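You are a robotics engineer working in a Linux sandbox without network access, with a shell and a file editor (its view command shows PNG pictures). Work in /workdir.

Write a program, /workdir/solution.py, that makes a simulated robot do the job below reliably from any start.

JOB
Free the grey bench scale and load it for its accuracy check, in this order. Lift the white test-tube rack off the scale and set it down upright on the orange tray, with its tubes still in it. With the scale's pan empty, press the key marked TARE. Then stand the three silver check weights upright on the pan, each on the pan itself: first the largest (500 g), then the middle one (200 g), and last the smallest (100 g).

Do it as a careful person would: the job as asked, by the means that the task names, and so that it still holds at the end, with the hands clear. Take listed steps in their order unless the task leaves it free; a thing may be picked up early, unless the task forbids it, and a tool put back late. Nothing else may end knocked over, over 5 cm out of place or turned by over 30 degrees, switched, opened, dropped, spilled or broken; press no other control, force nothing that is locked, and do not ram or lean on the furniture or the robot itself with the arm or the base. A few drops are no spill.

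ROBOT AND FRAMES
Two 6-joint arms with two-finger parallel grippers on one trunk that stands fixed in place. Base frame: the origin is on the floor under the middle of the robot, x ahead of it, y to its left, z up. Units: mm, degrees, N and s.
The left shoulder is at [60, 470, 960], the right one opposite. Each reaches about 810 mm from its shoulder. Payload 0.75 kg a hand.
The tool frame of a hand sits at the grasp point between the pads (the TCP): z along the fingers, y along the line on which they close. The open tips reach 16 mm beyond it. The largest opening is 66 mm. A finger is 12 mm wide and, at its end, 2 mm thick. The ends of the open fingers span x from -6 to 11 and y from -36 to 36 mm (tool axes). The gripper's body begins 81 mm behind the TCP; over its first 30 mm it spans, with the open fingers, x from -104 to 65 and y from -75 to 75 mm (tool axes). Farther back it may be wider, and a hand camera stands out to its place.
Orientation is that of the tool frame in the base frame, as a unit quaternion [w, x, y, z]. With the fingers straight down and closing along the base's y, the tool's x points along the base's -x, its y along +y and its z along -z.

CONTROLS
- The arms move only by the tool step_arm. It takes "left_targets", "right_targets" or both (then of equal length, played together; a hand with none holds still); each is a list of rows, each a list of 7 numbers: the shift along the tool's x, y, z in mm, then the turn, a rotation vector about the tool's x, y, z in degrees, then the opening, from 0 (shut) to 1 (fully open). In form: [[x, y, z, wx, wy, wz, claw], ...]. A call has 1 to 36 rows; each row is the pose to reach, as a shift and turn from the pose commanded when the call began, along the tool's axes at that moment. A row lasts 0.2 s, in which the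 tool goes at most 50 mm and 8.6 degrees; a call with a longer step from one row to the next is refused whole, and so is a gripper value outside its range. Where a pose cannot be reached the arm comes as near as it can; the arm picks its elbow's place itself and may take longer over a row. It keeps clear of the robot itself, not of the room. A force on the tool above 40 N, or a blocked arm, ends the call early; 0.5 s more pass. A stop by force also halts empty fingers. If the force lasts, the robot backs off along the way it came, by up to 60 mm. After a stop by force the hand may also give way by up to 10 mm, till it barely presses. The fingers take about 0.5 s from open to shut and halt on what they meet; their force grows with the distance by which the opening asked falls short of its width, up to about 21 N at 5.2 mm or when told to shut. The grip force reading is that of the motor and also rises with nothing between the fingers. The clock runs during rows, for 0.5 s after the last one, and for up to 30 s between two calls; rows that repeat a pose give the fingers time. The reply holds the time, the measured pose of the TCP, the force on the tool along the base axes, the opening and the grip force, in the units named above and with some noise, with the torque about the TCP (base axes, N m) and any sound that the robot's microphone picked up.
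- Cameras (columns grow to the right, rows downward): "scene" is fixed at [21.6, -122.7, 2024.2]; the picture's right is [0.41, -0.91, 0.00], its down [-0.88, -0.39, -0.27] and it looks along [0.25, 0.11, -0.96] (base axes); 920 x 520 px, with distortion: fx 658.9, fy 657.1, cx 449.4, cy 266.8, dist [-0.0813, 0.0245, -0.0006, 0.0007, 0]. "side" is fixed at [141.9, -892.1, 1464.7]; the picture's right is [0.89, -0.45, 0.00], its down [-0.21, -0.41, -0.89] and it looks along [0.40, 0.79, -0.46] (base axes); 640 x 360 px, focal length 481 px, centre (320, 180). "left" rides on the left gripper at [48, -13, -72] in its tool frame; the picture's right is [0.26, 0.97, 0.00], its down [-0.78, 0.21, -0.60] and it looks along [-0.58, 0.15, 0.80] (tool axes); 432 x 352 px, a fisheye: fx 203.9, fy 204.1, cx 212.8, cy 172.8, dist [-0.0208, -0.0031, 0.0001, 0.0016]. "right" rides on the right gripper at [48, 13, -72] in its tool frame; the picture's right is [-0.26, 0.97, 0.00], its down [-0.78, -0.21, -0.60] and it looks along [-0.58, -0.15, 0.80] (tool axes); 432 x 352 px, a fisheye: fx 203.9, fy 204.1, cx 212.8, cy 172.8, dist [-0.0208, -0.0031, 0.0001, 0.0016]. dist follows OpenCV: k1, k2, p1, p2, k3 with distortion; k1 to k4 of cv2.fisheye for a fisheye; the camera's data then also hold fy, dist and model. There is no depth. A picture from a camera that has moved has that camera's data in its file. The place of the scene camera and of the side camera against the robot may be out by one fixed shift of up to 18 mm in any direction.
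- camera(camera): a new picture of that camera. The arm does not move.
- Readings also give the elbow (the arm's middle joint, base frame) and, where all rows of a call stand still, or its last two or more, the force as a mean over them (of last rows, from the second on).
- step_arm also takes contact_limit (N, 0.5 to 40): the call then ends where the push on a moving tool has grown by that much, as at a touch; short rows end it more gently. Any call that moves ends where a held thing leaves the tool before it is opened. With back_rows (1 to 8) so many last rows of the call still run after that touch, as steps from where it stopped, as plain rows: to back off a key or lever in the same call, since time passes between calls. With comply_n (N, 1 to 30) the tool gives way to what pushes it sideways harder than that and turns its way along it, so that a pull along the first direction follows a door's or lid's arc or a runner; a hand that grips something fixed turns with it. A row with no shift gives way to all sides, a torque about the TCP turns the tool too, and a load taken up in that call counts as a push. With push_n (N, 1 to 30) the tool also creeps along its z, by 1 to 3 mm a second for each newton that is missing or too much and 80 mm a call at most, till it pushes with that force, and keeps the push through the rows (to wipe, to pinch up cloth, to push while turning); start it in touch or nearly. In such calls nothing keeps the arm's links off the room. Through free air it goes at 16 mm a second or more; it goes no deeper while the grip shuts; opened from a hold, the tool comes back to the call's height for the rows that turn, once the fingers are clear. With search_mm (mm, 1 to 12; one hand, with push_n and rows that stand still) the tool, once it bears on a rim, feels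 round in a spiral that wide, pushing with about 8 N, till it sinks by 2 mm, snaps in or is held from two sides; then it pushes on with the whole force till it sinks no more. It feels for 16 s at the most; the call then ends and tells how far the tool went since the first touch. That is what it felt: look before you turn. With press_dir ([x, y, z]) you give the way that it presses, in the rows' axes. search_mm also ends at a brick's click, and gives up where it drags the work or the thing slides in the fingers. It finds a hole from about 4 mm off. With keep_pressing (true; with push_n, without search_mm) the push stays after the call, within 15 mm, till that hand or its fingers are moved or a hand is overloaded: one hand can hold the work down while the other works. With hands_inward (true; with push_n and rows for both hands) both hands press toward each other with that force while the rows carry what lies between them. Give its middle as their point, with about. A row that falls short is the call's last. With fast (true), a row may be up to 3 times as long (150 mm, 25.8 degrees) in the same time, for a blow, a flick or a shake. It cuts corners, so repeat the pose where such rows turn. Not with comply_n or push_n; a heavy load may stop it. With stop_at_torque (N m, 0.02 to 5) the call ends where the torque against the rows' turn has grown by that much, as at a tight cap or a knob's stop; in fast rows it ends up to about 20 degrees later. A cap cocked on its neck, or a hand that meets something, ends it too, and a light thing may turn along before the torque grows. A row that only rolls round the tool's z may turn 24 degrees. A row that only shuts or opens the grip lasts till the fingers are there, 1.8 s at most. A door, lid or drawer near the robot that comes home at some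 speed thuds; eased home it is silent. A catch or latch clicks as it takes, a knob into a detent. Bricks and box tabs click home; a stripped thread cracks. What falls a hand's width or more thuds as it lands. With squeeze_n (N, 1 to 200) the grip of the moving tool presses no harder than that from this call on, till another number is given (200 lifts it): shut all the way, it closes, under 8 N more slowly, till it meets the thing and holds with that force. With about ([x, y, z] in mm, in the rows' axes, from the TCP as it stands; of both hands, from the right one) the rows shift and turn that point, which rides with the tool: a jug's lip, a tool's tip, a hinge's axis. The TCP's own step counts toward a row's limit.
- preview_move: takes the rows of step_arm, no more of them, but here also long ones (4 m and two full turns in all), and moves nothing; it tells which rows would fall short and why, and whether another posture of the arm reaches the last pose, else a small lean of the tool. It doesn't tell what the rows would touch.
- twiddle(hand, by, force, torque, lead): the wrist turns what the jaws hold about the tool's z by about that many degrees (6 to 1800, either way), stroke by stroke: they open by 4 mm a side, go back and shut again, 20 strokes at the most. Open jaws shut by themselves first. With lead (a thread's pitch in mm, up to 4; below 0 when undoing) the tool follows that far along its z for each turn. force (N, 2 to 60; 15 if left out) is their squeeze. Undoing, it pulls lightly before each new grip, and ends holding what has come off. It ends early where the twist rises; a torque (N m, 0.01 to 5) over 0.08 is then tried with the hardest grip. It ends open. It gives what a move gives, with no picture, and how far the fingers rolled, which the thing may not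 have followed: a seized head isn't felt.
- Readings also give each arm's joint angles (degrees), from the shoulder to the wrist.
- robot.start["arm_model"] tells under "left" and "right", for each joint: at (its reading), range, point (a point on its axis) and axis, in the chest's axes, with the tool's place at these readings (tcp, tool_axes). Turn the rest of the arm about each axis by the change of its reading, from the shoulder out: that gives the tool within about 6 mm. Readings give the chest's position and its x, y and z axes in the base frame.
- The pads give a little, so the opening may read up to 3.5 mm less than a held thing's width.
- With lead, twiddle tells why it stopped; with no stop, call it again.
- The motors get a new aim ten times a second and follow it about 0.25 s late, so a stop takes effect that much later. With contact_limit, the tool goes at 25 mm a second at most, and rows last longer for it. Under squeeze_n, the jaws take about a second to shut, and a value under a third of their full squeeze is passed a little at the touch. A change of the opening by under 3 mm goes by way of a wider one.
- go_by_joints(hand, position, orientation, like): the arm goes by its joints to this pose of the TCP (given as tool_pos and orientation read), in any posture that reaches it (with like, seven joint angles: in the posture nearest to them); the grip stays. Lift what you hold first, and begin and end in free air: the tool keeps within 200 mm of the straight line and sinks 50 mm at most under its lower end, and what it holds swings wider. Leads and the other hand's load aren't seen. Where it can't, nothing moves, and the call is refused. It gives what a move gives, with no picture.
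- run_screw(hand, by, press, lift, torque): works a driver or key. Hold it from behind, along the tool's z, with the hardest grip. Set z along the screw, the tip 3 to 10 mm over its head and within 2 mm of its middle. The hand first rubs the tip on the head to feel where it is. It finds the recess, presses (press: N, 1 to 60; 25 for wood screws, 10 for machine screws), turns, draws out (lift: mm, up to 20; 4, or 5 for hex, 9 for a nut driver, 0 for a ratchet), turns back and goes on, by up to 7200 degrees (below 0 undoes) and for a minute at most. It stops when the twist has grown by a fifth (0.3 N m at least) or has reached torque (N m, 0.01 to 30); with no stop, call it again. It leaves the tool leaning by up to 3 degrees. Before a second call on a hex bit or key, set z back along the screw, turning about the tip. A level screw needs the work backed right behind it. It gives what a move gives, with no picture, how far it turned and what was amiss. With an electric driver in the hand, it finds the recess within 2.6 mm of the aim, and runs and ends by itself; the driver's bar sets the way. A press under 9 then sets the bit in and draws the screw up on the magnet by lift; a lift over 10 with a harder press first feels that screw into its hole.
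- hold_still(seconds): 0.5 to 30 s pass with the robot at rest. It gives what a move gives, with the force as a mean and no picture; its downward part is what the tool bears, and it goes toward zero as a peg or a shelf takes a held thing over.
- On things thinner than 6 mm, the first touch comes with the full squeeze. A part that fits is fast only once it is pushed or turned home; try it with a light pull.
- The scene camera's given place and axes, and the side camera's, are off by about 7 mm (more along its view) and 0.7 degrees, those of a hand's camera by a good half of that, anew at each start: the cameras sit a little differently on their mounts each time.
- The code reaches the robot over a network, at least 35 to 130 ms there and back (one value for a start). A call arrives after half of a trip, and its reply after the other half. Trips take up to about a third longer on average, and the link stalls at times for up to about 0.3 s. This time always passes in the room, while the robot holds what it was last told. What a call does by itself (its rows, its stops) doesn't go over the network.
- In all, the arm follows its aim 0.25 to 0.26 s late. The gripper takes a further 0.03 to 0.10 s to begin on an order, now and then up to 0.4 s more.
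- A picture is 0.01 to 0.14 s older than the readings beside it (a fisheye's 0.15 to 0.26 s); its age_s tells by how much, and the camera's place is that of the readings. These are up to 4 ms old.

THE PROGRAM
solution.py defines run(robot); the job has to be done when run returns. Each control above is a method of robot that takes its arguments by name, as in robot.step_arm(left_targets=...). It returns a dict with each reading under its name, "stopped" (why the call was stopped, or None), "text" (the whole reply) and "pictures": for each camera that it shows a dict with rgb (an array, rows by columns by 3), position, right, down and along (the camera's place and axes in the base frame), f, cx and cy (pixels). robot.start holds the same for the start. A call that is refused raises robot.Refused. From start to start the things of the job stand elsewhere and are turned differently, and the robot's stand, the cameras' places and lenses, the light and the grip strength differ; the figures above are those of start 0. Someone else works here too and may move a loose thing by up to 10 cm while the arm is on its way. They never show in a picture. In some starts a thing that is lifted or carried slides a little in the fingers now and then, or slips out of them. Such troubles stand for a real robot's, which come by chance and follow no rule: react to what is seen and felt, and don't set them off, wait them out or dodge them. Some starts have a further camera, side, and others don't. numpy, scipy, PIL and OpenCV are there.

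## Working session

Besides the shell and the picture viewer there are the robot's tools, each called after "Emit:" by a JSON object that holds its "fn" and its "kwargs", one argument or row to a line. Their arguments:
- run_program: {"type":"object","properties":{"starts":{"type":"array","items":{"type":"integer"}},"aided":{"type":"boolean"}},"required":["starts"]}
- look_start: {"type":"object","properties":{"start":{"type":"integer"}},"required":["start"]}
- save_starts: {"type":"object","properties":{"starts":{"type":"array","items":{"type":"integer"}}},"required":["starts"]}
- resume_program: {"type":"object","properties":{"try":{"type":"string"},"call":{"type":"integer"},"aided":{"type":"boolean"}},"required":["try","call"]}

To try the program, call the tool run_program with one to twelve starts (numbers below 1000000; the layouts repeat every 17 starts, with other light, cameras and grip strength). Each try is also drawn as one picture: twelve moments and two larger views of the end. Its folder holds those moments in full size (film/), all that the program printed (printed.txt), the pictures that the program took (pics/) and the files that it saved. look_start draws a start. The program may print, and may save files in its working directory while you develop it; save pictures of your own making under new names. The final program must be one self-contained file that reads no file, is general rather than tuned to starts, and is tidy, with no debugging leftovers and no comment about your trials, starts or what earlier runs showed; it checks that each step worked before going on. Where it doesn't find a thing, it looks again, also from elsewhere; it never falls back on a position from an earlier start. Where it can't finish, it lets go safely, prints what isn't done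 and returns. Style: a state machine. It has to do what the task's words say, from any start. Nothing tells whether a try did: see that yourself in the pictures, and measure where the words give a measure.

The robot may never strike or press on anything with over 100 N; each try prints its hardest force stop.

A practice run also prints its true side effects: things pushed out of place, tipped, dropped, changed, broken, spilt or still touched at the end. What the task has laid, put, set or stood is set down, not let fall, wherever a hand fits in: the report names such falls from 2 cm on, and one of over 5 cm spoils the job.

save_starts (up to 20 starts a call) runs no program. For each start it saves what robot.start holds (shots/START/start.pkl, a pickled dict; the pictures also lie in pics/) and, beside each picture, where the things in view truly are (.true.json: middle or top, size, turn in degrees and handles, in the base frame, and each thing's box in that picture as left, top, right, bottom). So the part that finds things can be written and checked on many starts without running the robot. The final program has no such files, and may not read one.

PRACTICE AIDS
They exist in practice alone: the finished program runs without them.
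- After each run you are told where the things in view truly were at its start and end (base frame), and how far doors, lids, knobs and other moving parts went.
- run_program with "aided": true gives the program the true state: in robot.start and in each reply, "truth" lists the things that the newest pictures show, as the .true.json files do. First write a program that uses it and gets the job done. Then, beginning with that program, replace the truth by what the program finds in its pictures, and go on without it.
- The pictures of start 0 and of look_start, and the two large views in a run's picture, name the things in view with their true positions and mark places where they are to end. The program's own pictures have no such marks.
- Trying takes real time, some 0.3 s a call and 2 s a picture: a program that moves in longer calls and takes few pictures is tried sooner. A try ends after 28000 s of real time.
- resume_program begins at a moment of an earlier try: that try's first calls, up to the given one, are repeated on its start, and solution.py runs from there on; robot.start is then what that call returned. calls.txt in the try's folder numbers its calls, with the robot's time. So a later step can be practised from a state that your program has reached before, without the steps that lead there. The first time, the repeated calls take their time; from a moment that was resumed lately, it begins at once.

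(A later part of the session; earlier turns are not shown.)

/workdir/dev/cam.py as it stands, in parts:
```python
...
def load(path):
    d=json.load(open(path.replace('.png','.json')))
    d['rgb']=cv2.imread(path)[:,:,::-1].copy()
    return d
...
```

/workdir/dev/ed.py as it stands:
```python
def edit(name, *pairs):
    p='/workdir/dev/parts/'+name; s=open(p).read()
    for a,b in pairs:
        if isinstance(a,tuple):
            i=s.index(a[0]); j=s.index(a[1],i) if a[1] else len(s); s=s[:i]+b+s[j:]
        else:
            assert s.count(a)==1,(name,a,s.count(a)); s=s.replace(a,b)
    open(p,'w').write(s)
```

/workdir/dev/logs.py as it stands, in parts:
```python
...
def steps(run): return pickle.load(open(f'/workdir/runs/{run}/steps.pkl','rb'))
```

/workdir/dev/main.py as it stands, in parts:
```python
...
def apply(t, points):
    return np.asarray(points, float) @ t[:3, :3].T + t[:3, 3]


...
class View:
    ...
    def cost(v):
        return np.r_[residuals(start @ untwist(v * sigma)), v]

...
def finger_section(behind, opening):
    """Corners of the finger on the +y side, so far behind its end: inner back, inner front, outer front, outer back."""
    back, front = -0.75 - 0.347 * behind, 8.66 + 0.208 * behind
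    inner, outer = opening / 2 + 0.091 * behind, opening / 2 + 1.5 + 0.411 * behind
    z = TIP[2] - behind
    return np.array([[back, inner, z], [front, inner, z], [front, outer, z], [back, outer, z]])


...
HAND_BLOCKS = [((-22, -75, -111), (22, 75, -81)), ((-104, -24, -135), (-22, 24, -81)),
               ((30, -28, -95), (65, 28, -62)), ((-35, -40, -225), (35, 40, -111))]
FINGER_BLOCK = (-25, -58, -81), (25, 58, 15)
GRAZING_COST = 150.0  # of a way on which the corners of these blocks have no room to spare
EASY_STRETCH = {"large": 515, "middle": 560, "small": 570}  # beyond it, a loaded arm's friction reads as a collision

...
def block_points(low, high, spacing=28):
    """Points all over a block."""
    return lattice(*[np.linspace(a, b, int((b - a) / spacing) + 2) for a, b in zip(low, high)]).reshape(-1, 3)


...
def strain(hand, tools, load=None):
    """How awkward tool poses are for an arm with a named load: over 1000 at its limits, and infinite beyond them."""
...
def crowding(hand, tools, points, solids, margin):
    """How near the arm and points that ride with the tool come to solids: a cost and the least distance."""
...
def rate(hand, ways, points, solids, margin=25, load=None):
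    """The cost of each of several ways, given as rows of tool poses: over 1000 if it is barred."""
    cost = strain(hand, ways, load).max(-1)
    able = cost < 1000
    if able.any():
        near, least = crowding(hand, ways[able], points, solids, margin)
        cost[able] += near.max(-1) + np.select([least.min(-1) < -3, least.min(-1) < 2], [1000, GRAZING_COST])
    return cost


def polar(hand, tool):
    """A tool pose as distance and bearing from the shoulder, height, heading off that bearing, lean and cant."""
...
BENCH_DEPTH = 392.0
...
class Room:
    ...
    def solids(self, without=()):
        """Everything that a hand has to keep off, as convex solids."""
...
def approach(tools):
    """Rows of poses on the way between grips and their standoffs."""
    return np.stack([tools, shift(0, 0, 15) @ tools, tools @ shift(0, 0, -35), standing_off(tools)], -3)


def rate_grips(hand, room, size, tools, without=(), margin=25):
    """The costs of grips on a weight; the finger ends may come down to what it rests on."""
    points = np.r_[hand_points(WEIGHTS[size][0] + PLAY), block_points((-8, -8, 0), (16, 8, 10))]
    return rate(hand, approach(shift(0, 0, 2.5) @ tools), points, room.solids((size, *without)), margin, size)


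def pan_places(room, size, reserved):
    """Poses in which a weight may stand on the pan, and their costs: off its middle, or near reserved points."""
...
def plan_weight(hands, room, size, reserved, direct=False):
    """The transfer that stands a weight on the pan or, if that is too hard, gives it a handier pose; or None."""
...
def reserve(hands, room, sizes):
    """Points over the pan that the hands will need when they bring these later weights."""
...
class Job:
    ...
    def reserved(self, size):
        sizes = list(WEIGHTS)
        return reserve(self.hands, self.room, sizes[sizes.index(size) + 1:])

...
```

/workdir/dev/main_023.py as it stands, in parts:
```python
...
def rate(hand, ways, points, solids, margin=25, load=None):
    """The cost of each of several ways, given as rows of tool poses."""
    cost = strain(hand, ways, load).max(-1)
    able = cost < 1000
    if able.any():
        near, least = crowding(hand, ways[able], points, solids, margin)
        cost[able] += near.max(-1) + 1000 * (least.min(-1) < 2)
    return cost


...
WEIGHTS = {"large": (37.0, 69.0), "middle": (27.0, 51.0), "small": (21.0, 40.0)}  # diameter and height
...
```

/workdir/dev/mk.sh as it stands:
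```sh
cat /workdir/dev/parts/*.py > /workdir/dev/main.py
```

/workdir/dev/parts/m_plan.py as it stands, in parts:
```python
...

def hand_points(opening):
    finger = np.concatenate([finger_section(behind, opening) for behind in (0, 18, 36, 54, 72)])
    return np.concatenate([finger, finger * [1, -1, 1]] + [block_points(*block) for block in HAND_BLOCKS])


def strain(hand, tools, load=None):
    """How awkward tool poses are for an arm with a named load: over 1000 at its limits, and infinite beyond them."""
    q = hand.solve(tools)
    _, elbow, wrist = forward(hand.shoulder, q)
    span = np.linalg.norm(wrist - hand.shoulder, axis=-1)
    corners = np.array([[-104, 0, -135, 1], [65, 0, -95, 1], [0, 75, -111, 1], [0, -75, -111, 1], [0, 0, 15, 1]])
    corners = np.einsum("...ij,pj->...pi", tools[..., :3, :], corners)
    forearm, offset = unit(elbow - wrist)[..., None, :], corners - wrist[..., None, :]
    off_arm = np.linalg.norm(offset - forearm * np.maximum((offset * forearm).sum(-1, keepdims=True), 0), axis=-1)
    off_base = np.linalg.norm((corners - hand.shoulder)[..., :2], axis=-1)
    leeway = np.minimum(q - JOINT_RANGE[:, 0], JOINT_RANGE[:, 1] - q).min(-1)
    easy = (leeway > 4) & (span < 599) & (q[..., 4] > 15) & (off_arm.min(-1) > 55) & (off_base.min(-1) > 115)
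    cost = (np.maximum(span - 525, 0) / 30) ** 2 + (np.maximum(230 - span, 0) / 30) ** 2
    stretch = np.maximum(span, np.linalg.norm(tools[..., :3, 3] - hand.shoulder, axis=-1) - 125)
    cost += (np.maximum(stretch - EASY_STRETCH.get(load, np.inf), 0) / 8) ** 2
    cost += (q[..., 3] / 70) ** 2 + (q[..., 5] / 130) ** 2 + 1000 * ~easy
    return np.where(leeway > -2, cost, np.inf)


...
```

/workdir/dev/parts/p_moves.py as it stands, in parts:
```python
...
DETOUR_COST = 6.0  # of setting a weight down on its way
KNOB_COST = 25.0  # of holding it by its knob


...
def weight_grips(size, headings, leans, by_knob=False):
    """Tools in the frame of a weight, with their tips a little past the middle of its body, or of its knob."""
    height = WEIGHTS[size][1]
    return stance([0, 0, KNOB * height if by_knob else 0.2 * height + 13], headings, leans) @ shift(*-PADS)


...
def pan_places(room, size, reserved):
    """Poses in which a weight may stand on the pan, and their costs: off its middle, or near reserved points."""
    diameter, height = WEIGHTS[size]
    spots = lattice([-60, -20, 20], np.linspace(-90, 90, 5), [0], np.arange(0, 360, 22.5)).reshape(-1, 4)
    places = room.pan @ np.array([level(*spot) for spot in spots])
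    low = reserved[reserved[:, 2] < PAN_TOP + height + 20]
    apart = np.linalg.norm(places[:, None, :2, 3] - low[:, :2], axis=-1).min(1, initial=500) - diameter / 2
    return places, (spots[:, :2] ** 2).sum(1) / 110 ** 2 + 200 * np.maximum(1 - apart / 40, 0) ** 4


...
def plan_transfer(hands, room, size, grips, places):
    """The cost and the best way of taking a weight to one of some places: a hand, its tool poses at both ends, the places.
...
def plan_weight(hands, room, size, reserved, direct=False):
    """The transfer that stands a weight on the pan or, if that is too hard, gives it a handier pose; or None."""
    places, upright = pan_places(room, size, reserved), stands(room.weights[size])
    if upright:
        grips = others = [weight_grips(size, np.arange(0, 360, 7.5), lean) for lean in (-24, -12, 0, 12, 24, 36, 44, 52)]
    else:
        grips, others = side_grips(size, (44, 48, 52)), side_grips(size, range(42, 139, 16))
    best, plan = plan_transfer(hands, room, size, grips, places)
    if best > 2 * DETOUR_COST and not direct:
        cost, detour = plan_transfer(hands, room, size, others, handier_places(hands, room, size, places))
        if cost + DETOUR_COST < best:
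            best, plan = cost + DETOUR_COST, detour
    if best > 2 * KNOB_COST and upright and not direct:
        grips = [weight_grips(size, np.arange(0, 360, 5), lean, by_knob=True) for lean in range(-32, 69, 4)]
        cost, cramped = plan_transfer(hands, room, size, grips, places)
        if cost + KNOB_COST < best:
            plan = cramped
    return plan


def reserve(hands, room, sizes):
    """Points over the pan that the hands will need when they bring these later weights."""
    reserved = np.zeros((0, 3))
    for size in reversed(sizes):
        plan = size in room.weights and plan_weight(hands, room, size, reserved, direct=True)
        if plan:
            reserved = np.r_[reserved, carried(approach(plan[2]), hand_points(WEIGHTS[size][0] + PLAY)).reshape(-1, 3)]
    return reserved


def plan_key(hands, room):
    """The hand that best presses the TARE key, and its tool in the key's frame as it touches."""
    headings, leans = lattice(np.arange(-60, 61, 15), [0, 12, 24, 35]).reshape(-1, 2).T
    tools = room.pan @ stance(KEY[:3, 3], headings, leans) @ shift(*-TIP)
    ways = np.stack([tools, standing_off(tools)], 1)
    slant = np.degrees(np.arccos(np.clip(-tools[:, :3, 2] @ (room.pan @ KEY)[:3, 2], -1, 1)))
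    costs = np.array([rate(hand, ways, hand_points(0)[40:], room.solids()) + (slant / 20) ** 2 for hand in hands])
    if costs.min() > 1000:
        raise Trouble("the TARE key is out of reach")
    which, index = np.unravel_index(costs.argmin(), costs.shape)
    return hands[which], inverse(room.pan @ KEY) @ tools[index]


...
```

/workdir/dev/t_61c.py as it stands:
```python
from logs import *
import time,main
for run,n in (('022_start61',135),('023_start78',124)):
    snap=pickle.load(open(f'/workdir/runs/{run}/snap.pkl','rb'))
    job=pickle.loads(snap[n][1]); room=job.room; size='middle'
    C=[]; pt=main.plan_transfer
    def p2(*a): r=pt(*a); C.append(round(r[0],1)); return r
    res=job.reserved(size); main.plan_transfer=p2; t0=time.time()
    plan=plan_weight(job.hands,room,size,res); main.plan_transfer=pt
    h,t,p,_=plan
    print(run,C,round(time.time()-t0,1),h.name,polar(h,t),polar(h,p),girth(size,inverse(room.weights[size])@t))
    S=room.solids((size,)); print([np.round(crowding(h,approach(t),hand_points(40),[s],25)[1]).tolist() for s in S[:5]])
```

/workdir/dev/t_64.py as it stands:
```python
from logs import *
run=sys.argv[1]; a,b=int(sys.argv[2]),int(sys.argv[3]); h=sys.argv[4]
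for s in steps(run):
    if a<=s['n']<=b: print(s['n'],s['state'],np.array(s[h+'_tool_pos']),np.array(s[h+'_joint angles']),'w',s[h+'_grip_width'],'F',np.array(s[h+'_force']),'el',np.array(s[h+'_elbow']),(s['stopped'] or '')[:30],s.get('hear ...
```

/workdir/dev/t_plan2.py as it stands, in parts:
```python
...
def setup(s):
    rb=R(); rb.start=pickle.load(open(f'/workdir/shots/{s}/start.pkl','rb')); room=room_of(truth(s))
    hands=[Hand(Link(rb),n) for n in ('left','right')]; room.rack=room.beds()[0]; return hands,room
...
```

View /workdir/dev/a.png

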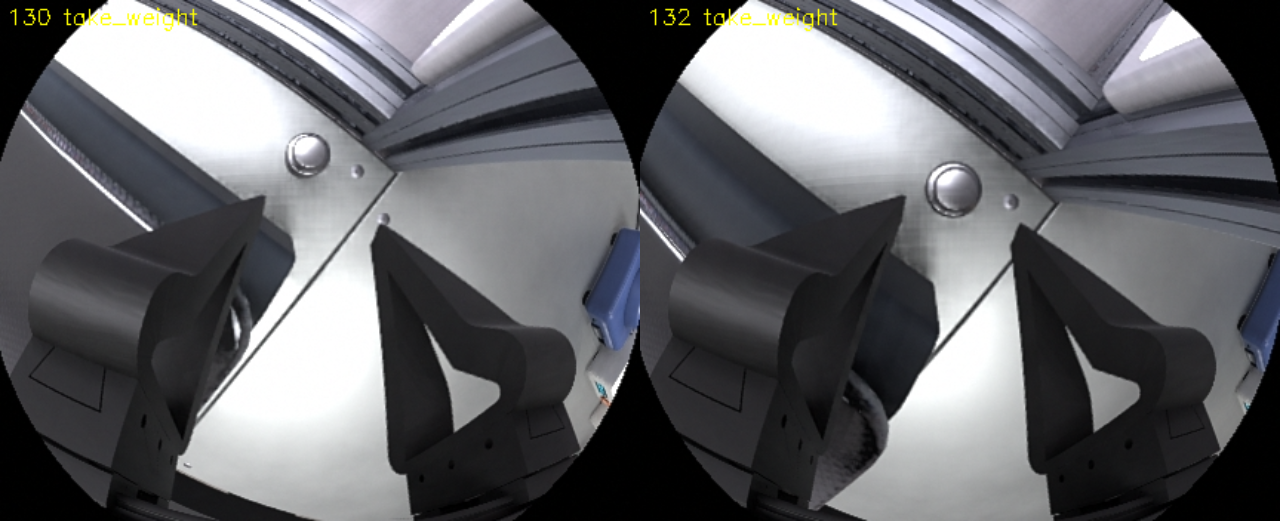

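```bash
cd /workdir/dev; echo '{}' > cfg.json
cat > x.py <<'E'
from logs import *
for f in sorted(glob.glob('/workdir/runs/0*/log.pkl')):
    run=f.split('/')[-2]
    if int(run[:3])<13 or int(run[:3])==24: continue
    try: L=pickle.load(open(f,'rb'))
    except Exception as e: continue
    last={}
    for e in L:
        t=e.get('truth') or {}
        if 'scale pan' not in t: continue
        p=np.array(t['scale pan']['top'])
        for k in list(WEIGHTS):
            w=t.get(k+' check weight')
            if not w: continue
            c=np.array(w['centre']); onb=abs(w['foot_top_z'][0]-850)<2 and w['tilt']<5
            if k not in last: last[k]=c if onb else None
            elif last[k] is not None and not onb: last[k]=None
            elif last[k] is not None and np.linalg.norm(c-last[k])>15:
                b=t.get('cell light button'); s=int(run.split('start')[1])%17
                print(run,'L',s,k,e['n'],e['tag'],(last[k]-p)[:2],'->',(c-p)[:2],'d',round(np.linalg.norm(c-last[k])),'seam',None if b is None else b['centre'][1]-p[1]-22); last[k]=None
E
python x.py
```

```text
013_start10 L 10 middle 157 take_weight [ 183. -179.] -> [ 126. -226.] d 74 seam -183.0
015_start10 L 10 large 95 survey [-159. -200.] -> [-142. -191.] d 19 seam -183.0
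015_start5 L 5 middle 150 survey [  82. -341.] -> [ -36. -277.] d 134 seam -249.0
017_start0 L 0 large 119 take_weight [  51. -266.] -> [  37. -330.] d 66 seam -324.0
017_start11 L 11 middle 163 take_weight [ 154. -302.] -> [ 131. -212.] d 93 seam -247.0
017_start7 L 7 middle 351 take_weight [ 171. -260.] -> [  86. -265.] d 85 seam -80.0
017_start8 L 8 middle 245 take_weight [  98. -216.] -> [ 123. -176.] d 47 seam -242.0
018_start29 L 12 large 117 take_weight [  61. -276.] -> [  27. -184.] d 98 seam -397.0
018_start7 L 7 small 184 take_weight [-160.  327.] -> [-146.  387.] d 62 seam -80.0
020_start36 L 2 large 117 take_weight [ -32. -335.] -> [ -34. -243.] d 92 seam -318.0
020_start38 L 4 small 206 take_weight [-54. 177.] -> [  8. 178.] d 62 seam -262.0
020_start40 L 6 middle 210 take_weight [  20. -199.] -> [ -34. -197.] d 54 seam -142.0
021_start44 L 10 large 85 take_weight [-159. -200.] -> [-105. -259.] d 80 seam -183.0
021_start51 L 0 large 121 take_weight [  51. -266.] -> [  69. -205.] d 64 seam -324.0
021_start57 L 6 middle 182 take_weight [  20. -199.] -> [ -35. -191.] d 56 seam -142.0
021_start58 L 7 large 131 take_weight [  60. -276.] -> [  89. -218.] d 65 seam -80.0
022_start61 L 10 middle 130 take_weight [ 183. -179.] -> [ 162. -122.] d 61 seam -183.0
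022_start66 L 15 large 89 take_weight [-164. -190.] -> [-126. -257.] d 77 seam -370.0
022_start68 L 0 small 268 take_weight [-151.  233.] -> [-80. 194.] d 81 seam -324.0
023_start100 L 15 large 129 survey [-164. -190.] -> [-136. -262.] d 77 seam -370.0
023_start100 L 15 middle 179 take_weight [  40. -249.] -> [ -52. -239.] d 93 seam -370.0
023_start64 L 13 large 100 take_weight [ -99. -290.] -> [ -65. -333.] d 55 seam -212.0
023_start66 L 15 large 143 survey [-164. -190.] -> [-137. -266.] d 81 seam -370.0
023_start70 L 2 large 206 take_weight [ -32. -335.] -> [ -26. -262.] d 73 seam -318.0
023_start78 L 10 middle 119 take_weight [ 183. -179.] -> [ 176. -120.] d 59 seam -183.0
023_start81 L 13 large 126 survey [ -99. -290.] -> [-155. -259.] d 64 seam -212.0
023_start83 L 15 large 121 survey [-164. -190.] -> [-138. -262.] d 77 seam -370.0
023_start98 L 13 large 137 survey [ -99. -290.] -> [-168. -265.] d 73 seam -212.0
023_start98 L 13 small 221 take_weight [-181.  256.] -> [-102.  228.] d 84 seam -212.0
```

```bash
cd /workdir/dev; cat > x.py <<'E'
from ed import edit
edit('m_plan.py',
 ('''        cost[able] += near.max(-1) + np.select([least.min(-1) < -3, least.min(-1) < 2], [1000, GRAZING_COST])''','''        cost[able] += near.max(-1) + 1000 * (least.min(-1) < 2)'''),
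 ('''GRAZING_COST = 150.0  # of a way on which the corners of these blocks have no room to spare\n''',''))
E
python x.py; sh mk.sh; cat > x.py <<'E'
from logs import *
import main
def dense(opening):
    f=np.concatenate([np.concatenate([np.linspace(a,b,5) for a,b in zip(s,np.roll(s,1,0))]) for s in (finger_section(d,opening) for d in range(0,97,3))])
    return np.concatenate([f,f*[1,-1,1]]+[block_points(*b,5) for b in HAND_BLOCKS])
snap=pickle.load(open('/workdir/runs/022_start61/snap.pkl','rb'))
job=pickle.loads(snap[135][1]); room=job.room; size='middle'
h,t,p,_=plan_weight(job.hands,room,size,job.reserved(size)); print(polar(h,t))
S=room.solids((size,)); print([np.round(crowding(h,approach(t),dense(40),[s],25)[1]).tolist() for s in S[:5]])
snap=pickle.load(open('/workdir/runs/024_start78/snap.pkl','rb')); print([(n,v[0]) for n,v in snap.items()][:6])
job=pickle.loads(snap[136][1]); room=job.room; h=job.hands[0]; S=room.solids((size,))
for s in steps('024_start78'):
    if 129<=s['n']<=136:
        job.link.readings=s; t=h.tool; P=dense(40); W=apply(t,P); out=[]
        for pl in S[1:5]:
            d=(W@pl[:,:3].T+pl[:,3]).max(-1); out.append((round(float(d.min()),1),P[d.argmin()].round().tolist()))
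        print(s['n'],t[:3,3],out)
print(room.weights[size][:3,3],room.pan[:3,3],room.front+BENCH_DEPTH)
E
python x.py
```

```text
[ 575.7   -9.6  906.2 -170.4  -12.    -0. ]
[[41.0, 56.0, 75.0, 114.0], [8.0, 8.0, 15.0, 23.0], [29.0, 26.0, 29.0, 14.0], [2.0, 8.0, 11.0, 20.0], [3.0, 13.0, 16.0, 25.0]]
[(124, 'survey'), (125, 'find_weights'), (126, 'take_weight'), (136, 'recover'), (137, 'survey'), (138, 'recover')]
129 [614.2 353.1 978.9] [(30.1, [65.0, 28.0, -62.0]), (11.9, [65.0, 28.0, -90.0]), (17.5, [-1.0, -20.0, 16.0]), (17.3, [-7.0, -29.0, -2.0])]
131 [631.3 366.4 940. ] [(12.7, [65.0, 28.0, -62.0]), (28.4, [35.0, 40.0, -131.0]), (4.8, [-12.0, -35.0, -18.0]), (5.8, [-19.0, -44.0, -38.0])]
133 [647.1 371.  924.2] [(-0.6, [65.0, 28.0, -62.0]), (25.1, [35.0, 40.0, -151.0]), (2.8, [-19.0, -44.0, -38.0]), (3.0, [-75.0, -24.0, -81.0])]
134 [645.5 374.1 906.8] [(-1.8, [65.0, 28.0, -62.0]), (27.9, [35.0, 40.0, -166.0]), (-6.0, [-23.0, -47.0, -48.0]), (-4.0, [-30.0, -56.0, -68.0])]
135 [645.1 374.  906.8] [(-1.7, [65.0, 28.0, -62.0]), (28.0, [35.0, 40.0, -166.0]), (-6.0, [-23.0, -47.0, -48.0]), (-4.1, [-29.0, -55.0, -66.0])]
136 [644.7 373.  907.2] [(-1.1, [65.0, 28.0, -62.0]), (27.8, [35.0, 40.0, -166.0]), (-5.4, [-23.0, -47.0, -48.0]), (-4.2, [-61.0, -24.0, -81.0])]
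[649.6 376.4 853.9] [473.  494.9 961. ] 686.0154364784825
```

```bash
cd /workdir/dev; python t_plan2.py > o0.txt; cat > x.py <<'E'
from ed import edit
edit('m_plan.py',
 (('def hand_points','def strain'),'''BODY_POINTS = np.concatenate([block_points(*block) for block in HAND_BLOCKS])


def hand_points(opening):
    finger = np.concatenate([finger_section(behind, opening) for behind in (0, 16, 28, 38, 46, 54, 62, 70, 78)])
    return np.concatenate([finger, finger * [1, -1, 1], BODY_POINTS])


'''))
edit('p_moves.py',('hand_points(0)[40:]','BODY_POINTS'))
E
python x.py; sh mk.sh; python t_plan2.py > o1.txt; cat o0.txt | cut -c1-230; echo; cat o1.txt | cut -c1-230; sed -i 's/    h,t,p,_=plan/    if plan is None: print(run,None); continue\n    h,t,p,_=plan/' t_61c.py; python t_61c.py
```

```text
0 l: r [4.8] L24 s407/509 ->[-60.  90.] | m: r [1.5] L24 s482/465 ->[ 20. -90.] | s: r [2.3] L24 s546/477 ->[-20.   0.] 5s
1 l: r [119.2, 120.0, 117.9] L36 s227/480 ->[20. 90.] | m: r [24.2, 33.9] L52 s417/389 ->[-60.  90.] | s: r [3.4] L36 s546/424 ->[20. -0.] 15s
2 l: r [1.3] L12 s331/450 ->[ 20. -90.] | m: r [0.9] L12 s375/508 ->[20. 45.] | s: r [1.4] L24 s523/386 ->[-60.   0.] 6s
3 l: r [32.9, 37.2] L12 s418/425 ->[ 20. -90.] | m: r [0.5] L12 s433/460 ->[20. 45.] | s: r [2.6] L24 s484/341 ->[-60.  -0.] 9s
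4 l: r [1.2] L12 s490/467 ->[ 20. -90.] | m: r [3.2] L44 s460/401 ->[20. 90.] | s: r [7.7] L12 s531/449 ->[-20.  -0.] 4s
5 l: r [7.3] L12 s232/405 ->[ 20. -90.] | m: r [0.5] L12 s394/464 ->[20. 45.] | s: r [5.3] L36 s545/302 ->[-60.   0.] 6s
6 l: r [4.3] L44 s374/501 ->[20. 90.] | m: r [2.0] L24 s410/524 ->[-60.  90.] | s: r [4.3] L36 s560/472 ->[20.  0.] 5s
7 l: r [32.5, 35.9] L12 s460/479 ->[ 20. -90.] | m: r [3.2] L44 s458/433 ->[20. 90.] | s: r [1.3] L24 s533/432 ->[-20.  -0.] 7s
8 l: r [1.7] L36 s329/502 ->[20. 45.] | m: r [0.6] L12 s515/507 ->[-20. -45.] | s: l [4.7] L36 s292/549 ->[-60.  90.] 3s
9 l: r [2.0] L36 s428/489 ->[-60.  90.] | m: r [1.2] L24 s458/502 ->[ 20. -90.] | s: r [4.4] L44 s550/436 ->[-20.  -0.] 4s
10 l: l [8.1] L12 s338/467 ->[ 20. -90.] | m: l [24.1, 33.0] L52 s536/334 ->[20. 45.] | s: l [1.8] L24 s432/354 ->[-60.  -0.] 6s
11 l: r [120.1, 121.3, 120.4] L36 s235/506 ->[-20.  90.] | m: r [15.6, 21.3] L36 s463/526 ->[-60.  90.] | s: r [3.8] L36 s556/476 ->[20. -0.] 14s
12 l: r [14.2, 17.9] L12 s363/478 ->[-60.  90.] | m: r [2.3] L36 s364/335 ->[ 20. -90.] | s: r [1.8] L24 s524/401 ->[-20.   0.] 10s
13 l: r [25.6, 5.4] L12 s480/466 ->[-157. -260.] THEN l [1.8] L36 s513/500 ->[ 20. -45.] | m: r [5.6] L52 s519/544 ->[-60. -90.] | s: l [1.0] L12 s260/510 ->[-20.  45.] 8s
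14 l: r [0.4] L24 s277/508 ->[20.  0.] | m: r [0.5] L12 s375/494 ->[-60.  -0.] | s: l [5.9] L44 s353/537 ->[-60.  90.] 5s
15 l: r [22.8, 5.7] L12 s509/465 ->[-137. -260.] THEN l [2.7] L36 s513/498 ->[ 20. -90.] | m: r [5.9] L52 s524/536 ->[-60. -90.] | s: l [0.8] L12 s275/504 ->[-20.  -0.] 7s
16 l: r [1.6] L36 s325/490 ->[20. 45.] | m: r [1.1] L24 s465/451 ->[-20. -45.] | s: l [2.5] L24 s336/538 ->[-60.  90.] 4s

0 l: r [50.7, 53.8, 50.8] L12 s451/479 ->[-20. -90.] | m: r [2.0] L36 s441/515 ->[20. 90.] | s: r [3.0] L24 s552/504 ->[-20.  45.] 12s
1 l: r [119.2, 120.0, 117.9] L36 s227/480 ->[20. 90.] | m: r [24.7, 34.5] L52 s417/389 ->[-60.  90.] | s: r [3.4] L36 s546/424 ->[20. -0.] 16s
2 l: r [1.4] L12 s331/450 ->[ 20. -90.] | m: r [1.2] L12 s375/388 ->[-60. -90.] | s: r [1.4] L24 s523/464 ->[20. 45.] 6s
3 l: r [7.8] L12 s423/426 ->[ 20. -90.] | m: r [0.8] L12 s433/460 ->[20. 45.] | s: r [2.7] L24 s492/342 ->[-60.  -0.] 6s
4 l: r [7.9] L12 s495/467 ->[ 20. -90.] | m: r [3.2] L44 s460/401 ->[20. 90.] | s: r [8.3] L24 s542/407 ->[-20.  -0.] 4s
5 l: r [9.7] L12 s232/405 ->[ 20. -90.] | m: r [0.5] L12 s394/464 ->[20. 45.] | s: r [5.4] L36 s545/302 ->[-60.   0.] 8s
6 l: r [8.2] L44 s374/501 ->[20. 90.] | m: r [1.9] L24 s417/521 ->[-60.  90.] | s: r [4.3] L36 s560/472 ->[20.  0.] 5s
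7 l: r [37.6, 41.0] L12 s460/479 ->[ 20. -90.] | m: r [3.2] L44 s458/433 ->[20. 90.] | s: r [1.4] L24 s533/432 ->[-20.  -0.] 9s
8 l: r [1.7] L36 s329/502 ->[20. 45.] | m: r [0.6] L12 s515/507 ->[-20. -45.] | s: l [4.7] L36 s292/549 ->[-60.  90.] 4s
9 l: r [2.0] L36 s428/489 ->[-60.  90.] | m: r [1.2] L24 s458/502 ->[ 20. -90.] | s: r [4.4] L44 s550/436 ->[-20.  -0.] 3s
10 l: l [8.1] L12 s338/467 ->[ 20. -90.] | m: l [29.1, 37.9] L52 s536/349 ->[20. 90.] | s: l [1.6] L24 s432/387 ->[-20.  -0.] 5s
11 l: r [120.1, 121.3, 120.4] L36 s235/506 ->[-20.  90.] | m: r [16.5, 21.6] L36 s463/526 ->[-60.  90.] | s: r [3.8] L36 s556/476 ->[20. -0.] 14s
12 l: r [16.7, 20.5] L12 s363/478 ->[-60.  90.] | m: r [2.4] L36 s364/458 ->[20. 45.] | s: r [1.8] L24 s524/396 ->[-20.   0.] 10s
13 l: r [25.6, 5.4] L12 s480/466 ->[-157. -260.] THEN l [1.8] L36 s513/500 ->[ 20. -45.] | m: r [5.6] L52 s519/544 ->[-60. -90.] | s: l [1.0] L12 s260/510 ->[-20.  45.] 7s
14 l: r [0.4] L24 s277/508 ->[20.  0.] | m: r [0.5] L12 s375/494 ->[-60.  -0.] | s: l [5.9] L44 s353/537 ->[-60.  90.] 4s
15 l: r [33.4, 5.8] L12 s509/465 ->[-137. -260.] THEN l [2.7] L36 s513/498 ->[ 20. -90.] | m: r [5.9] L52 s524/536 ->[-60. -90.] | s: l [0.8] L12 s275/504 ->[-20.  -0.] 7s
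16 l: r [1.6] L36 s325/490 ->[20. 45.] | m: r [1.1] L24 s465/451 ->[-20. -45.] | s: l [2.5] L24 s336/538 ->[-60.  90.] 4s
022_start61 [1000, 1000, np.float64(72.0)] 2.1 left [ 575.7   -9.6  906.2 -170.4  -12.    -0. ] [ 442.5   15.2 1017.2  164.4  -12.     0. ] 19.98
[[41.0, 56.0, 75.0, 114.0], [8.0, 8.0, 15.0, 23.0], [32.0, 27.0, 29.0, 14.0], [3.0, 8.0, 12.0, 21.0], [3.0, 15.0, 17.0, 29.0]]
023_start78 None
```

```bash
cd /workdir/dev; cat > x.py <<'E'
from t_plan2 import *
for s in (0,1,11,7):
    hands,room=setup(s); size='large'
    res=reserve(hands,room,['middle','small']); places=pan_places(room,size,res)
    print(s,places[1][::16].reshape(3,5).round())
    h,t,p,_=plan_weight(hands,room,size,res,direct=True)
    print('  pick',rate_grips(h,room,size,t[None]),strain(h,approach(t),size),'put',rate_grips(h,room,size,p[None],('pan',),35),strain(h,approach(p),size),polar(h,t))
E
python x.py
```

```text
0 [[102. 496. 639. 600. 650.]
 [ 51. 434. 780. 874. 118.]
 [110. 769. 161. 482. 204.]]
  pick [0.] [0. 0. 0. 0.] put [0.] [0. 0. 0. 0.] [475.   6. 887.   2.  12.   0.]
1 [[426. 496. 874. 824. 296.]
 [301. 739. 784. 437. 718.]
 [124. 752. 749. 831. 117.]]
  pick [1.] [1. 1. 1. 1.] put [0.] [0. 0. 0. 0.] [299.  -2. 887.  32.  36.   0.]
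11 [[426. 496. 534. 570. 824.]
 [301. 739. 784. 842. 118.]
 [124. 752. 163. 345. 151.]]
  pick [1.] [1. 1. 1. 1.] put [0.] [0. 0. 0. 0.] [269.  15. 887. -52.  36.   0.]
7 [[ 55. 814. 735. 821. 821.]
 [ 80. 892. 661. 197. 117.]
 [ 38. 501. 240. 820. 821.]]
  pick [0.] [0. 0. 0. 0.] put [0.] [0. 0. 0. 0.] [485.  -7. 887.  -1.  12.   0.]
```

```bash
cd /workdir/dev; cat > x.py <<'E'
from ed import edit
edit('p_moves.py',
 ('''KNOB_COST = 25.0  # of holding it by its knob\n''',''),
 ('''    return places, (spots[:, :2] ** 2).sum(1) / 110 ** 2 + 200 * np.maximum(1 - apart / 40, 0) ** 4''',
  '''    costs = (spots[:, :2] ** 2).sum(1) / 110 ** 2 + 200 * np.maximum(1 - apart / 40, 0) ** 4
    return places, costs - costs.min()'''),
 (('''    if best > 2 * KNOB_COST''','def reserve'),'''    if plan is None and upright and not direct:
        grips = [weight_grips(size, np.arange(0, 360, 5), lean, by_knob=True) for lean in range(-32, 69, 4)]
        plan = plan_transfer(hands, room, size, grips, places)[1]
    return plan


'''),
 ('''            best, plan = cost + DETOUR_COST, detour''','''            plan = detour'''))
E
python x.py; sh mk.sh; python t_61c.py; echo '{"resume":["022_start61",135]}' > cfg.json
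```

```text
022_start61 [1000, 1000, np.float64(71.3)] 4.1 left [ 575.7   -9.6  906.2 -170.4  -12.    -0. ] [ 442.5   15.2 1017.2  164.4  -12.     0. ] 19.98
[[41.0, 56.0, 75.0, 114.0], [8.0, 8.0, 15.0, 23.0], [32.0, 27.0, 29.0, 14.0], [3.0, 8.0, 12.0, 21.0], [3.0, 15.0, 17.0, 29.0]]
023_start78 None
```

Emit:
{"fn": "resume_program", "kwargs": {
  "try": "022_start61",
  "call": 135,
  "aided": true
}}

```text
start 61: the program ran to its end; ended at 450 s after 75 calls; force stops 1, the hardest at 40 N; side effects: none; picture: runs/025_start61/film.png
truly, at the start (base frame, mm): test-tube rack middle [510.0, 501.0, 997.0], turned -180.0 degrees; orange tray middle [500.0, 831.0, 859.0], turned 0.0 degrees; tare key middle [300.0, 432.0, 902.0], slid to -0.0 (shut 0.0, open 2.0); large check weight middle [321.0, 301.0, 884.0], turned 117.0 degrees; scale pan top [480.0, 501.0, 961.0], turned -90.0 degrees; middle check weight middle [663.0, 322.0, 875.0], turned -54.0 degrees; small check weight middle [364.0, 845.0, 870.0], turned 138.0 degrees; spray bottle trigger middle [533.0, -570.0, 1075.0], turned to -0.0 degrees (shut 0.0, open 20.0); sponge middle [365.0, -445.0, 866.0]; bottle cap middle [580.0, -460.0, 976.0], turned -90.0 degrees; scale power key middle [300.0, 576.0, 902.0], slid to -0.0 (shut 0.0, open 2.0); spray bottle middle [570.0, -570.0, 985.0], turned 0.0 degrees; measuring cylinder middle [580.0, -345.0, 975.0], turned -90.0 degrees; waste bottle middle [580.0, -460.0, 917.0], turned -90.0 degrees; tube cap middle [458.0, 471.0, 1079.0], turned -133.0 degrees; tube cap middle [500.0, 511.0, 1079.0], turned 152.0 degrees
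truly, at the end (base frame, mm): test-tube rack middle [500.0, 833.0, 889.0], turned -180.0 degrees; orange tray middle [500.0, 831.0, 859.0], turned 0.0 degrees; tare key middle [300.0, 432.0, 902.0], slid to -0.0 (shut 0.0, open 2.0); large check weight middle [421.0, 590.0, 996.0], turned -153.0 degrees; scale pan top [480.0, 501.0, 961.0], turned -90.0 degrees; middle check weight middle [497.0, 588.0, 987.0], turned -68.0 degrees; small check weight middle [502.0, 502.0, 982.0], turned 140.0 degrees; scale power key middle [300.0, 576.0, 902.0], slid to -0.0 (shut 0.0, open 2.0); tube cap middle [448.0, 803.0, 971.0], turned -133.0 degrees; empty tube middle [448.0, 803.0, 916.0], turned -133.0 degrees; tube cap middle [490.0, 724.0, 971.0], turned -135.0 degrees
truly, parts that move: tare key slides from 0 (shut) to 2 (open) mm: -0 at the start, -0 to 1.5 on the way, -0 at the end; spray bottle trigger turns from 0 (shut) to 20 (open) degrees: -0 at the start, -0 to -0 on the way, -0 at the end; scale power key slides from 0 (shut) to 2 (open) mm: -0 at the start, -0 to -0 on the way, -0 at the end; centrifuge start key slides from 0 (shut) to 2 (open) mm: -0 at the start, -0 to -0 on the way, -0 at the end; centrifuge stop key slides from 0 (shut) to 2 (open) mm: -0 at the start, -0 to -0 on the way, -0 at the end; cell light button slides from 0 (shut) to 2 (open) mm: -0 at the start, -0 to -0 on the way, -0 at the end; top drawer slides from 0 (shut) to 475 (open) mm: 0 at the start, 0 to 0 on the way, 0 at the end; second drawer slides from 0 (shut) to 475 (open) mm: 0 at the start, 0 to 0 on the way, 0 at the end
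[155] carry_weight: the left hand stopped in row 22 (left hand): the force on the tool passed its limit at 40 N (the readings are from after the stop); the commanded pose is now the measured one
The scale is tared and loaded.
calls 210
```

```bash
cd /workdir/dev; echo '{}' > cfg.json; python t_64.py 025_start61 144 162 left | cut -c1-200; echo; python t_64.py 023_start66 112 124 right | cut -c1-200; echo;  python t_64.py 023_start98 124 136 right | cut -c1-200
```

```text
144 take_weight [631.1 377.3 944.1] [  10.2   37.8    0.    56.5   -3.1   71.6 -169. ] w 39.8 F [-2.  -0.9  2. ] el [ 287.2  427.  1161.5]  
146 take_weight [638.3 376.3 908.5] [  10.2   40.6    0.    58.5   -3.2   66.7 -169. ] w 39.8 F [ 6.  -1.9  7. ] el [ 298.4  427.8 1149.9]  
147 take_weight [638.1 377.  906.4] [  10.1   40.8    0.    58.5   -3.2   66.7 -169. ] w 39.8 F [-9.2  1.6  2. ] el [ 295.3  425.6 1146.8]  
148 take_weight [637.9 377.6 904.7] [  10.1   41.     0.    58.5   -3.2   66.8 -168.9] w 26.3 F [-16.3   2.9  -0.2] el [ 297.3  427.  1146.8]  
149 take_weight [637.7 377.6 920.2] [  10.1   40.9    0.    55.6   -3.2   70.4 -169. ] w 26.3 F [-19.2   3.2  -8.6] el [ 298.2  428.4 1146.7]  
150 carry_weight [628.5 379.3 947.5] [  10.1   38.7    0.    54.2   -3.2   75.  -169.4] w 26.3 F [ 8.2 -1.1 -8.3] el [ 290.5  428.8 1156.1]  
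151 carry_weight [ 607.8  382.  1031.1] [  10.2   32.4    0.    49.2   -3.1   84.9 -169.6] w 26.3 F [ -1.6  -0.1 -11. ] el [ 268.5  431.9 1183.2]  
152 carry_weight [ 597.7  383.7 1064.9] [  10.3   31.4    0.    44.3   -3.1   90.7 -170. ] w 26.3 F [ -2.6  -0.8 -12.2] el [ 263.9  430.8 1185.2]  
153 carry_weight [ 566.   431.9 1108.3] [   9.1   33.6    0.    31.5  -12.9  109.1 -104.3] w 26.3 F [11.5 -1.9  9.6] el [ 273.1  435.3 1177.3]  
154 carry_weight [ 564.5  433.2 1109. ] [   9.    33.6    0.    31.4  -13.   109.6 -103.7] w 26.3 F [-23.3   3.9 -15. ] el [ 273.1  435.3 1177.3]  
155 carry_weight [ 566.9  456.5 1088.3] [  5.9  41.3   0.   21.2 -12.7 117.9 -68.7] w 26.3 F [29.3 -2.6  8.1] el [ 303.6  440.9 1146.5] stopped in row 22 (left hand): 
156 carry_weight [ 512.5  455.4 1098.1] [  6.7  20.5   0.   55.2 -11.4 104.1 -65.2] w 25.7 F [26.4 -3.1  9.7] el [ 220.3  451.2 1219.5]  
157 carry_weight [ 459.8  458.2 1095.7] [  7.    8.1   0.   73.6 -10.9  98.  -63.7] w 26.2 F [22.1 -2.2  8.5] el [ 158.   457.3 1249.2]  
158 carry_weight [ 450.6  497.  1098.4] [ -3.5  12.3   0.   66.9  -1.  108.1   5.3] w 26.2 F [-15.3  -0.7 -11.6] el [ 180.   476.  1237.2]  
159 carry_weight [ 452.6  502.  1099. ] [ -5.   12.9   0.   66.1   0.7 108.4  13.6] w 26.2 F [-18.2  -1.5 -12.5] el [ 184.2  478.3 1241.5]  
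160 carry_weight [ 470.   544.  1090.3] [-15.2  11.    0.   70.7  10.6  97.5  86.6] w 26.2 F [22.3  4.1  8.2] el [ 172.   500.  1242.6]  
161 carry_weight [ 470.8  547.5 1074. ] [-15.8  10.1   0.   75.1  10.8  93.   90.7] w 26.2 F [21.5  5.8  6.1] el [ 168.1  500.9 1247.4]  
162 carry_weight [ 485.1  577.7 1047.6] [-17.5   8.1   0.   83.1   7.3  78.2 137. ] w 26.2 F [16.6  5.1  3.1] el [ 160.3  497.5 1248. ]  

112 set_weight [350.8 -76.  894. ] [54.4 24.3  0.  89.1 -2.6 56.1  4.7] w 36.0 F [ 4.1 -1.8 32.6] el [ 163.2 -326.6 1209.4]  
113 set_weight [350.4 -75.7 889.5] [54.5 24.7  0.  89.2 -2.5 55.9  4.8] w 35.9 F [ 0.  -6.5 31.6] el [ 161.8 -320.9 1207.7]  
114 set_weight [350.2 -75.5 885.6] [54.5 25.2  0.  89.2 -2.5 55.6  4.8] w 35.9 F [ 2.3 -3.2 32.8] el [ 166.7 -321.4 1205.4]  
115 set_weight [350.2 -75.6 882.2] [54.5 25.4  0.  89.6 -2.5 54.8  5. ] w 35.9 F [ 2.7 -2.5 33.6] el [ 165.9 -320.3 1203.5]  
116 set_weight [350.3 -75.  878.4] [54.5 25.9  0.  89.6 -2.5 54.5  5. ] w 35.9 F [-0.1 -4.6 32.3] el [ 167.6 -322.2 1205.2]  
117 set_weight [349.9 -75.1 873.6] [54.5 26.2  0.  90.1 -2.5 53.6  5.1] w 35.9 F [ 2.4 -1.1 33.1] el [ 171.  -320.9 1205. ]  
118 set_weight [350.  -75.  870.3] [54.5 26.4  0.  90.5 -2.5 52.9  5.1] w 35.9 F [ 1.5 -1.5 34. ] el [ 167.3 -320.8 1205.2]  
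119 set_weight [350.  -74.9 865.5] [54.5 26.9  0.  90.6 -2.5 52.5  5. ] w 35.9 F [ 0.1 -4.2 31.7] el [ 169.3 -314.8 1201.5]  
120 set_weight [349.9 -74.3 864.8] [54.5 27.   0.  90.6 -2.4 52.3  4.9] w 35.9 F [0.  1.8 0.5] el [ 170.9 -313.9 1201.3] stopped in row 3 (right hand): 
121 carry_weight [349.1 -75.4 909. ] [54.6 24.4  0.  85.6 -2.3 61.7  4.9] w 35.9 F [  2.    1.3 -14.1] el [ 162.2 -325.1 1207.3]  
122 carry_weight [347.  -79.5 951.8] [54.6 20.4  0.  83.5 -2.4 66.8  3.7] w 35.9 F [11.5 17.3 -3. ] el [ 155.4 -338.8 1217.8]  
123 carry_weight [348.6 -81.6 915.9] [54.4 22.2  0.  87.8 -2.8 60.4  4.3] w 35.9 F [0.1 2.2 2.1] el [ 160.1 -334.3 1213.8]  
124 set_weight [349.2 -81.6 897.7] [54.2 23.7  0.  89.1 -2.4 57.8  4.4] w 35.9 F [0.9 2.2 2.6] el [ 162.6 -329.1 1211.3]  

124 set_weight [356.9 -77.1 908.5] [53.7 22.7  0.  89.  -2.3 55.9  8.7] w 35.8 F [ -4.  -11.   27.2] el [ 159.6 -333.2 1214.9]  
125 set_weight [357.2 -75.5 893.3] [53.8 24.1  0.  89.7 -2.3 53.9  8.2] w 34.6 F [ 8.6  4.6 31.8] el [ 164.9 -324.9 1209.7]  
126 set_weight [357.9 -74.7 889.7] [53.8 24.5  0.  89.8 -2.3 53.3  8. ] w 34.1 F [ 5.7  2.3 30.1] el [ 164.8 -327.8 1205.7]  
127 set_weight [358.8 -73.3 886.2] [53.7 24.8  0.  90.2 -2.3 52.1  7.9] w 33.4 F [ 8.1  5.6 31.3] el [ 165.6 -325.2 1206. ]  
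128 set_weight [357.8 -72.6 879. ] [53.8 25.5  0.  90.6 -2.  51.2  8.1] w 29.5 F [ 8.9  6.6 32.1] el [ 169.6 -322.7 1205.9]  
129 set_weight [358.5 -71.6 877. ] [53.8 25.6  0.  90.8 -2.  50.4  8. ] w 29.0 F [ 5.   2.8 32.7] el [ 167.3 -322.8 1204.5]  
130 set_weight [359.1 -70.7 875. ] [53.8 25.8  0.  90.9 -2.  49.8  8. ] w 28.4 F [ 7.7  5.5 33.7] el [ 170.3 -322.1 1201.3]  
131 set_weight [359.4 -70.4 873.8] [53.8 26.   0.  91.  -2.  49.5  8. ] w 28.2 F [ 5.   0.8 33.8] el [ 170.3 -322.1 1201.3]  
132 set_weight [357.8 -71.7 867. ] [53.9 26.6  0.  91.2 -2.  49.5  8.1] w 38.1 F [0.5 2.8 2.4] el [ 171.2 -317.5 1201.4] stopped in row 3 (right hand): 
133 recover [345.9 -80.3 920.6] [54.3 20.3  0.  90.3 -1.7 57.1  7.8] w 56.7 F [-1.6 -2.9 -9.7] el [ 152.2 -338.6 1220.6]  
134 survey [ 105.4 -712.8 1131.7] [-84.5 -24.6   0.  100.9   6.3  96.3  -5. ] w 56.7 F [  2.5 -10.4   7.6] el [  52.  -403.1 1257. ]  
135 survey [  87.7 -766.1 1123.8] [-88.5 -15.1   0.   94.3   5.8  94.3  -4.7] w 56.7 F [-1.  11.4 -8.8] el [  61.7 -450.8 1265.4]  
136 survey [  87.7 -766.2 1123.9] [-88.5 -15.    0.   94.2   5.8  94.3  -4.7] w 66.1 F [-1.2  0.8 -3.3] el [  61.7 -450.8 1265.4]  
```

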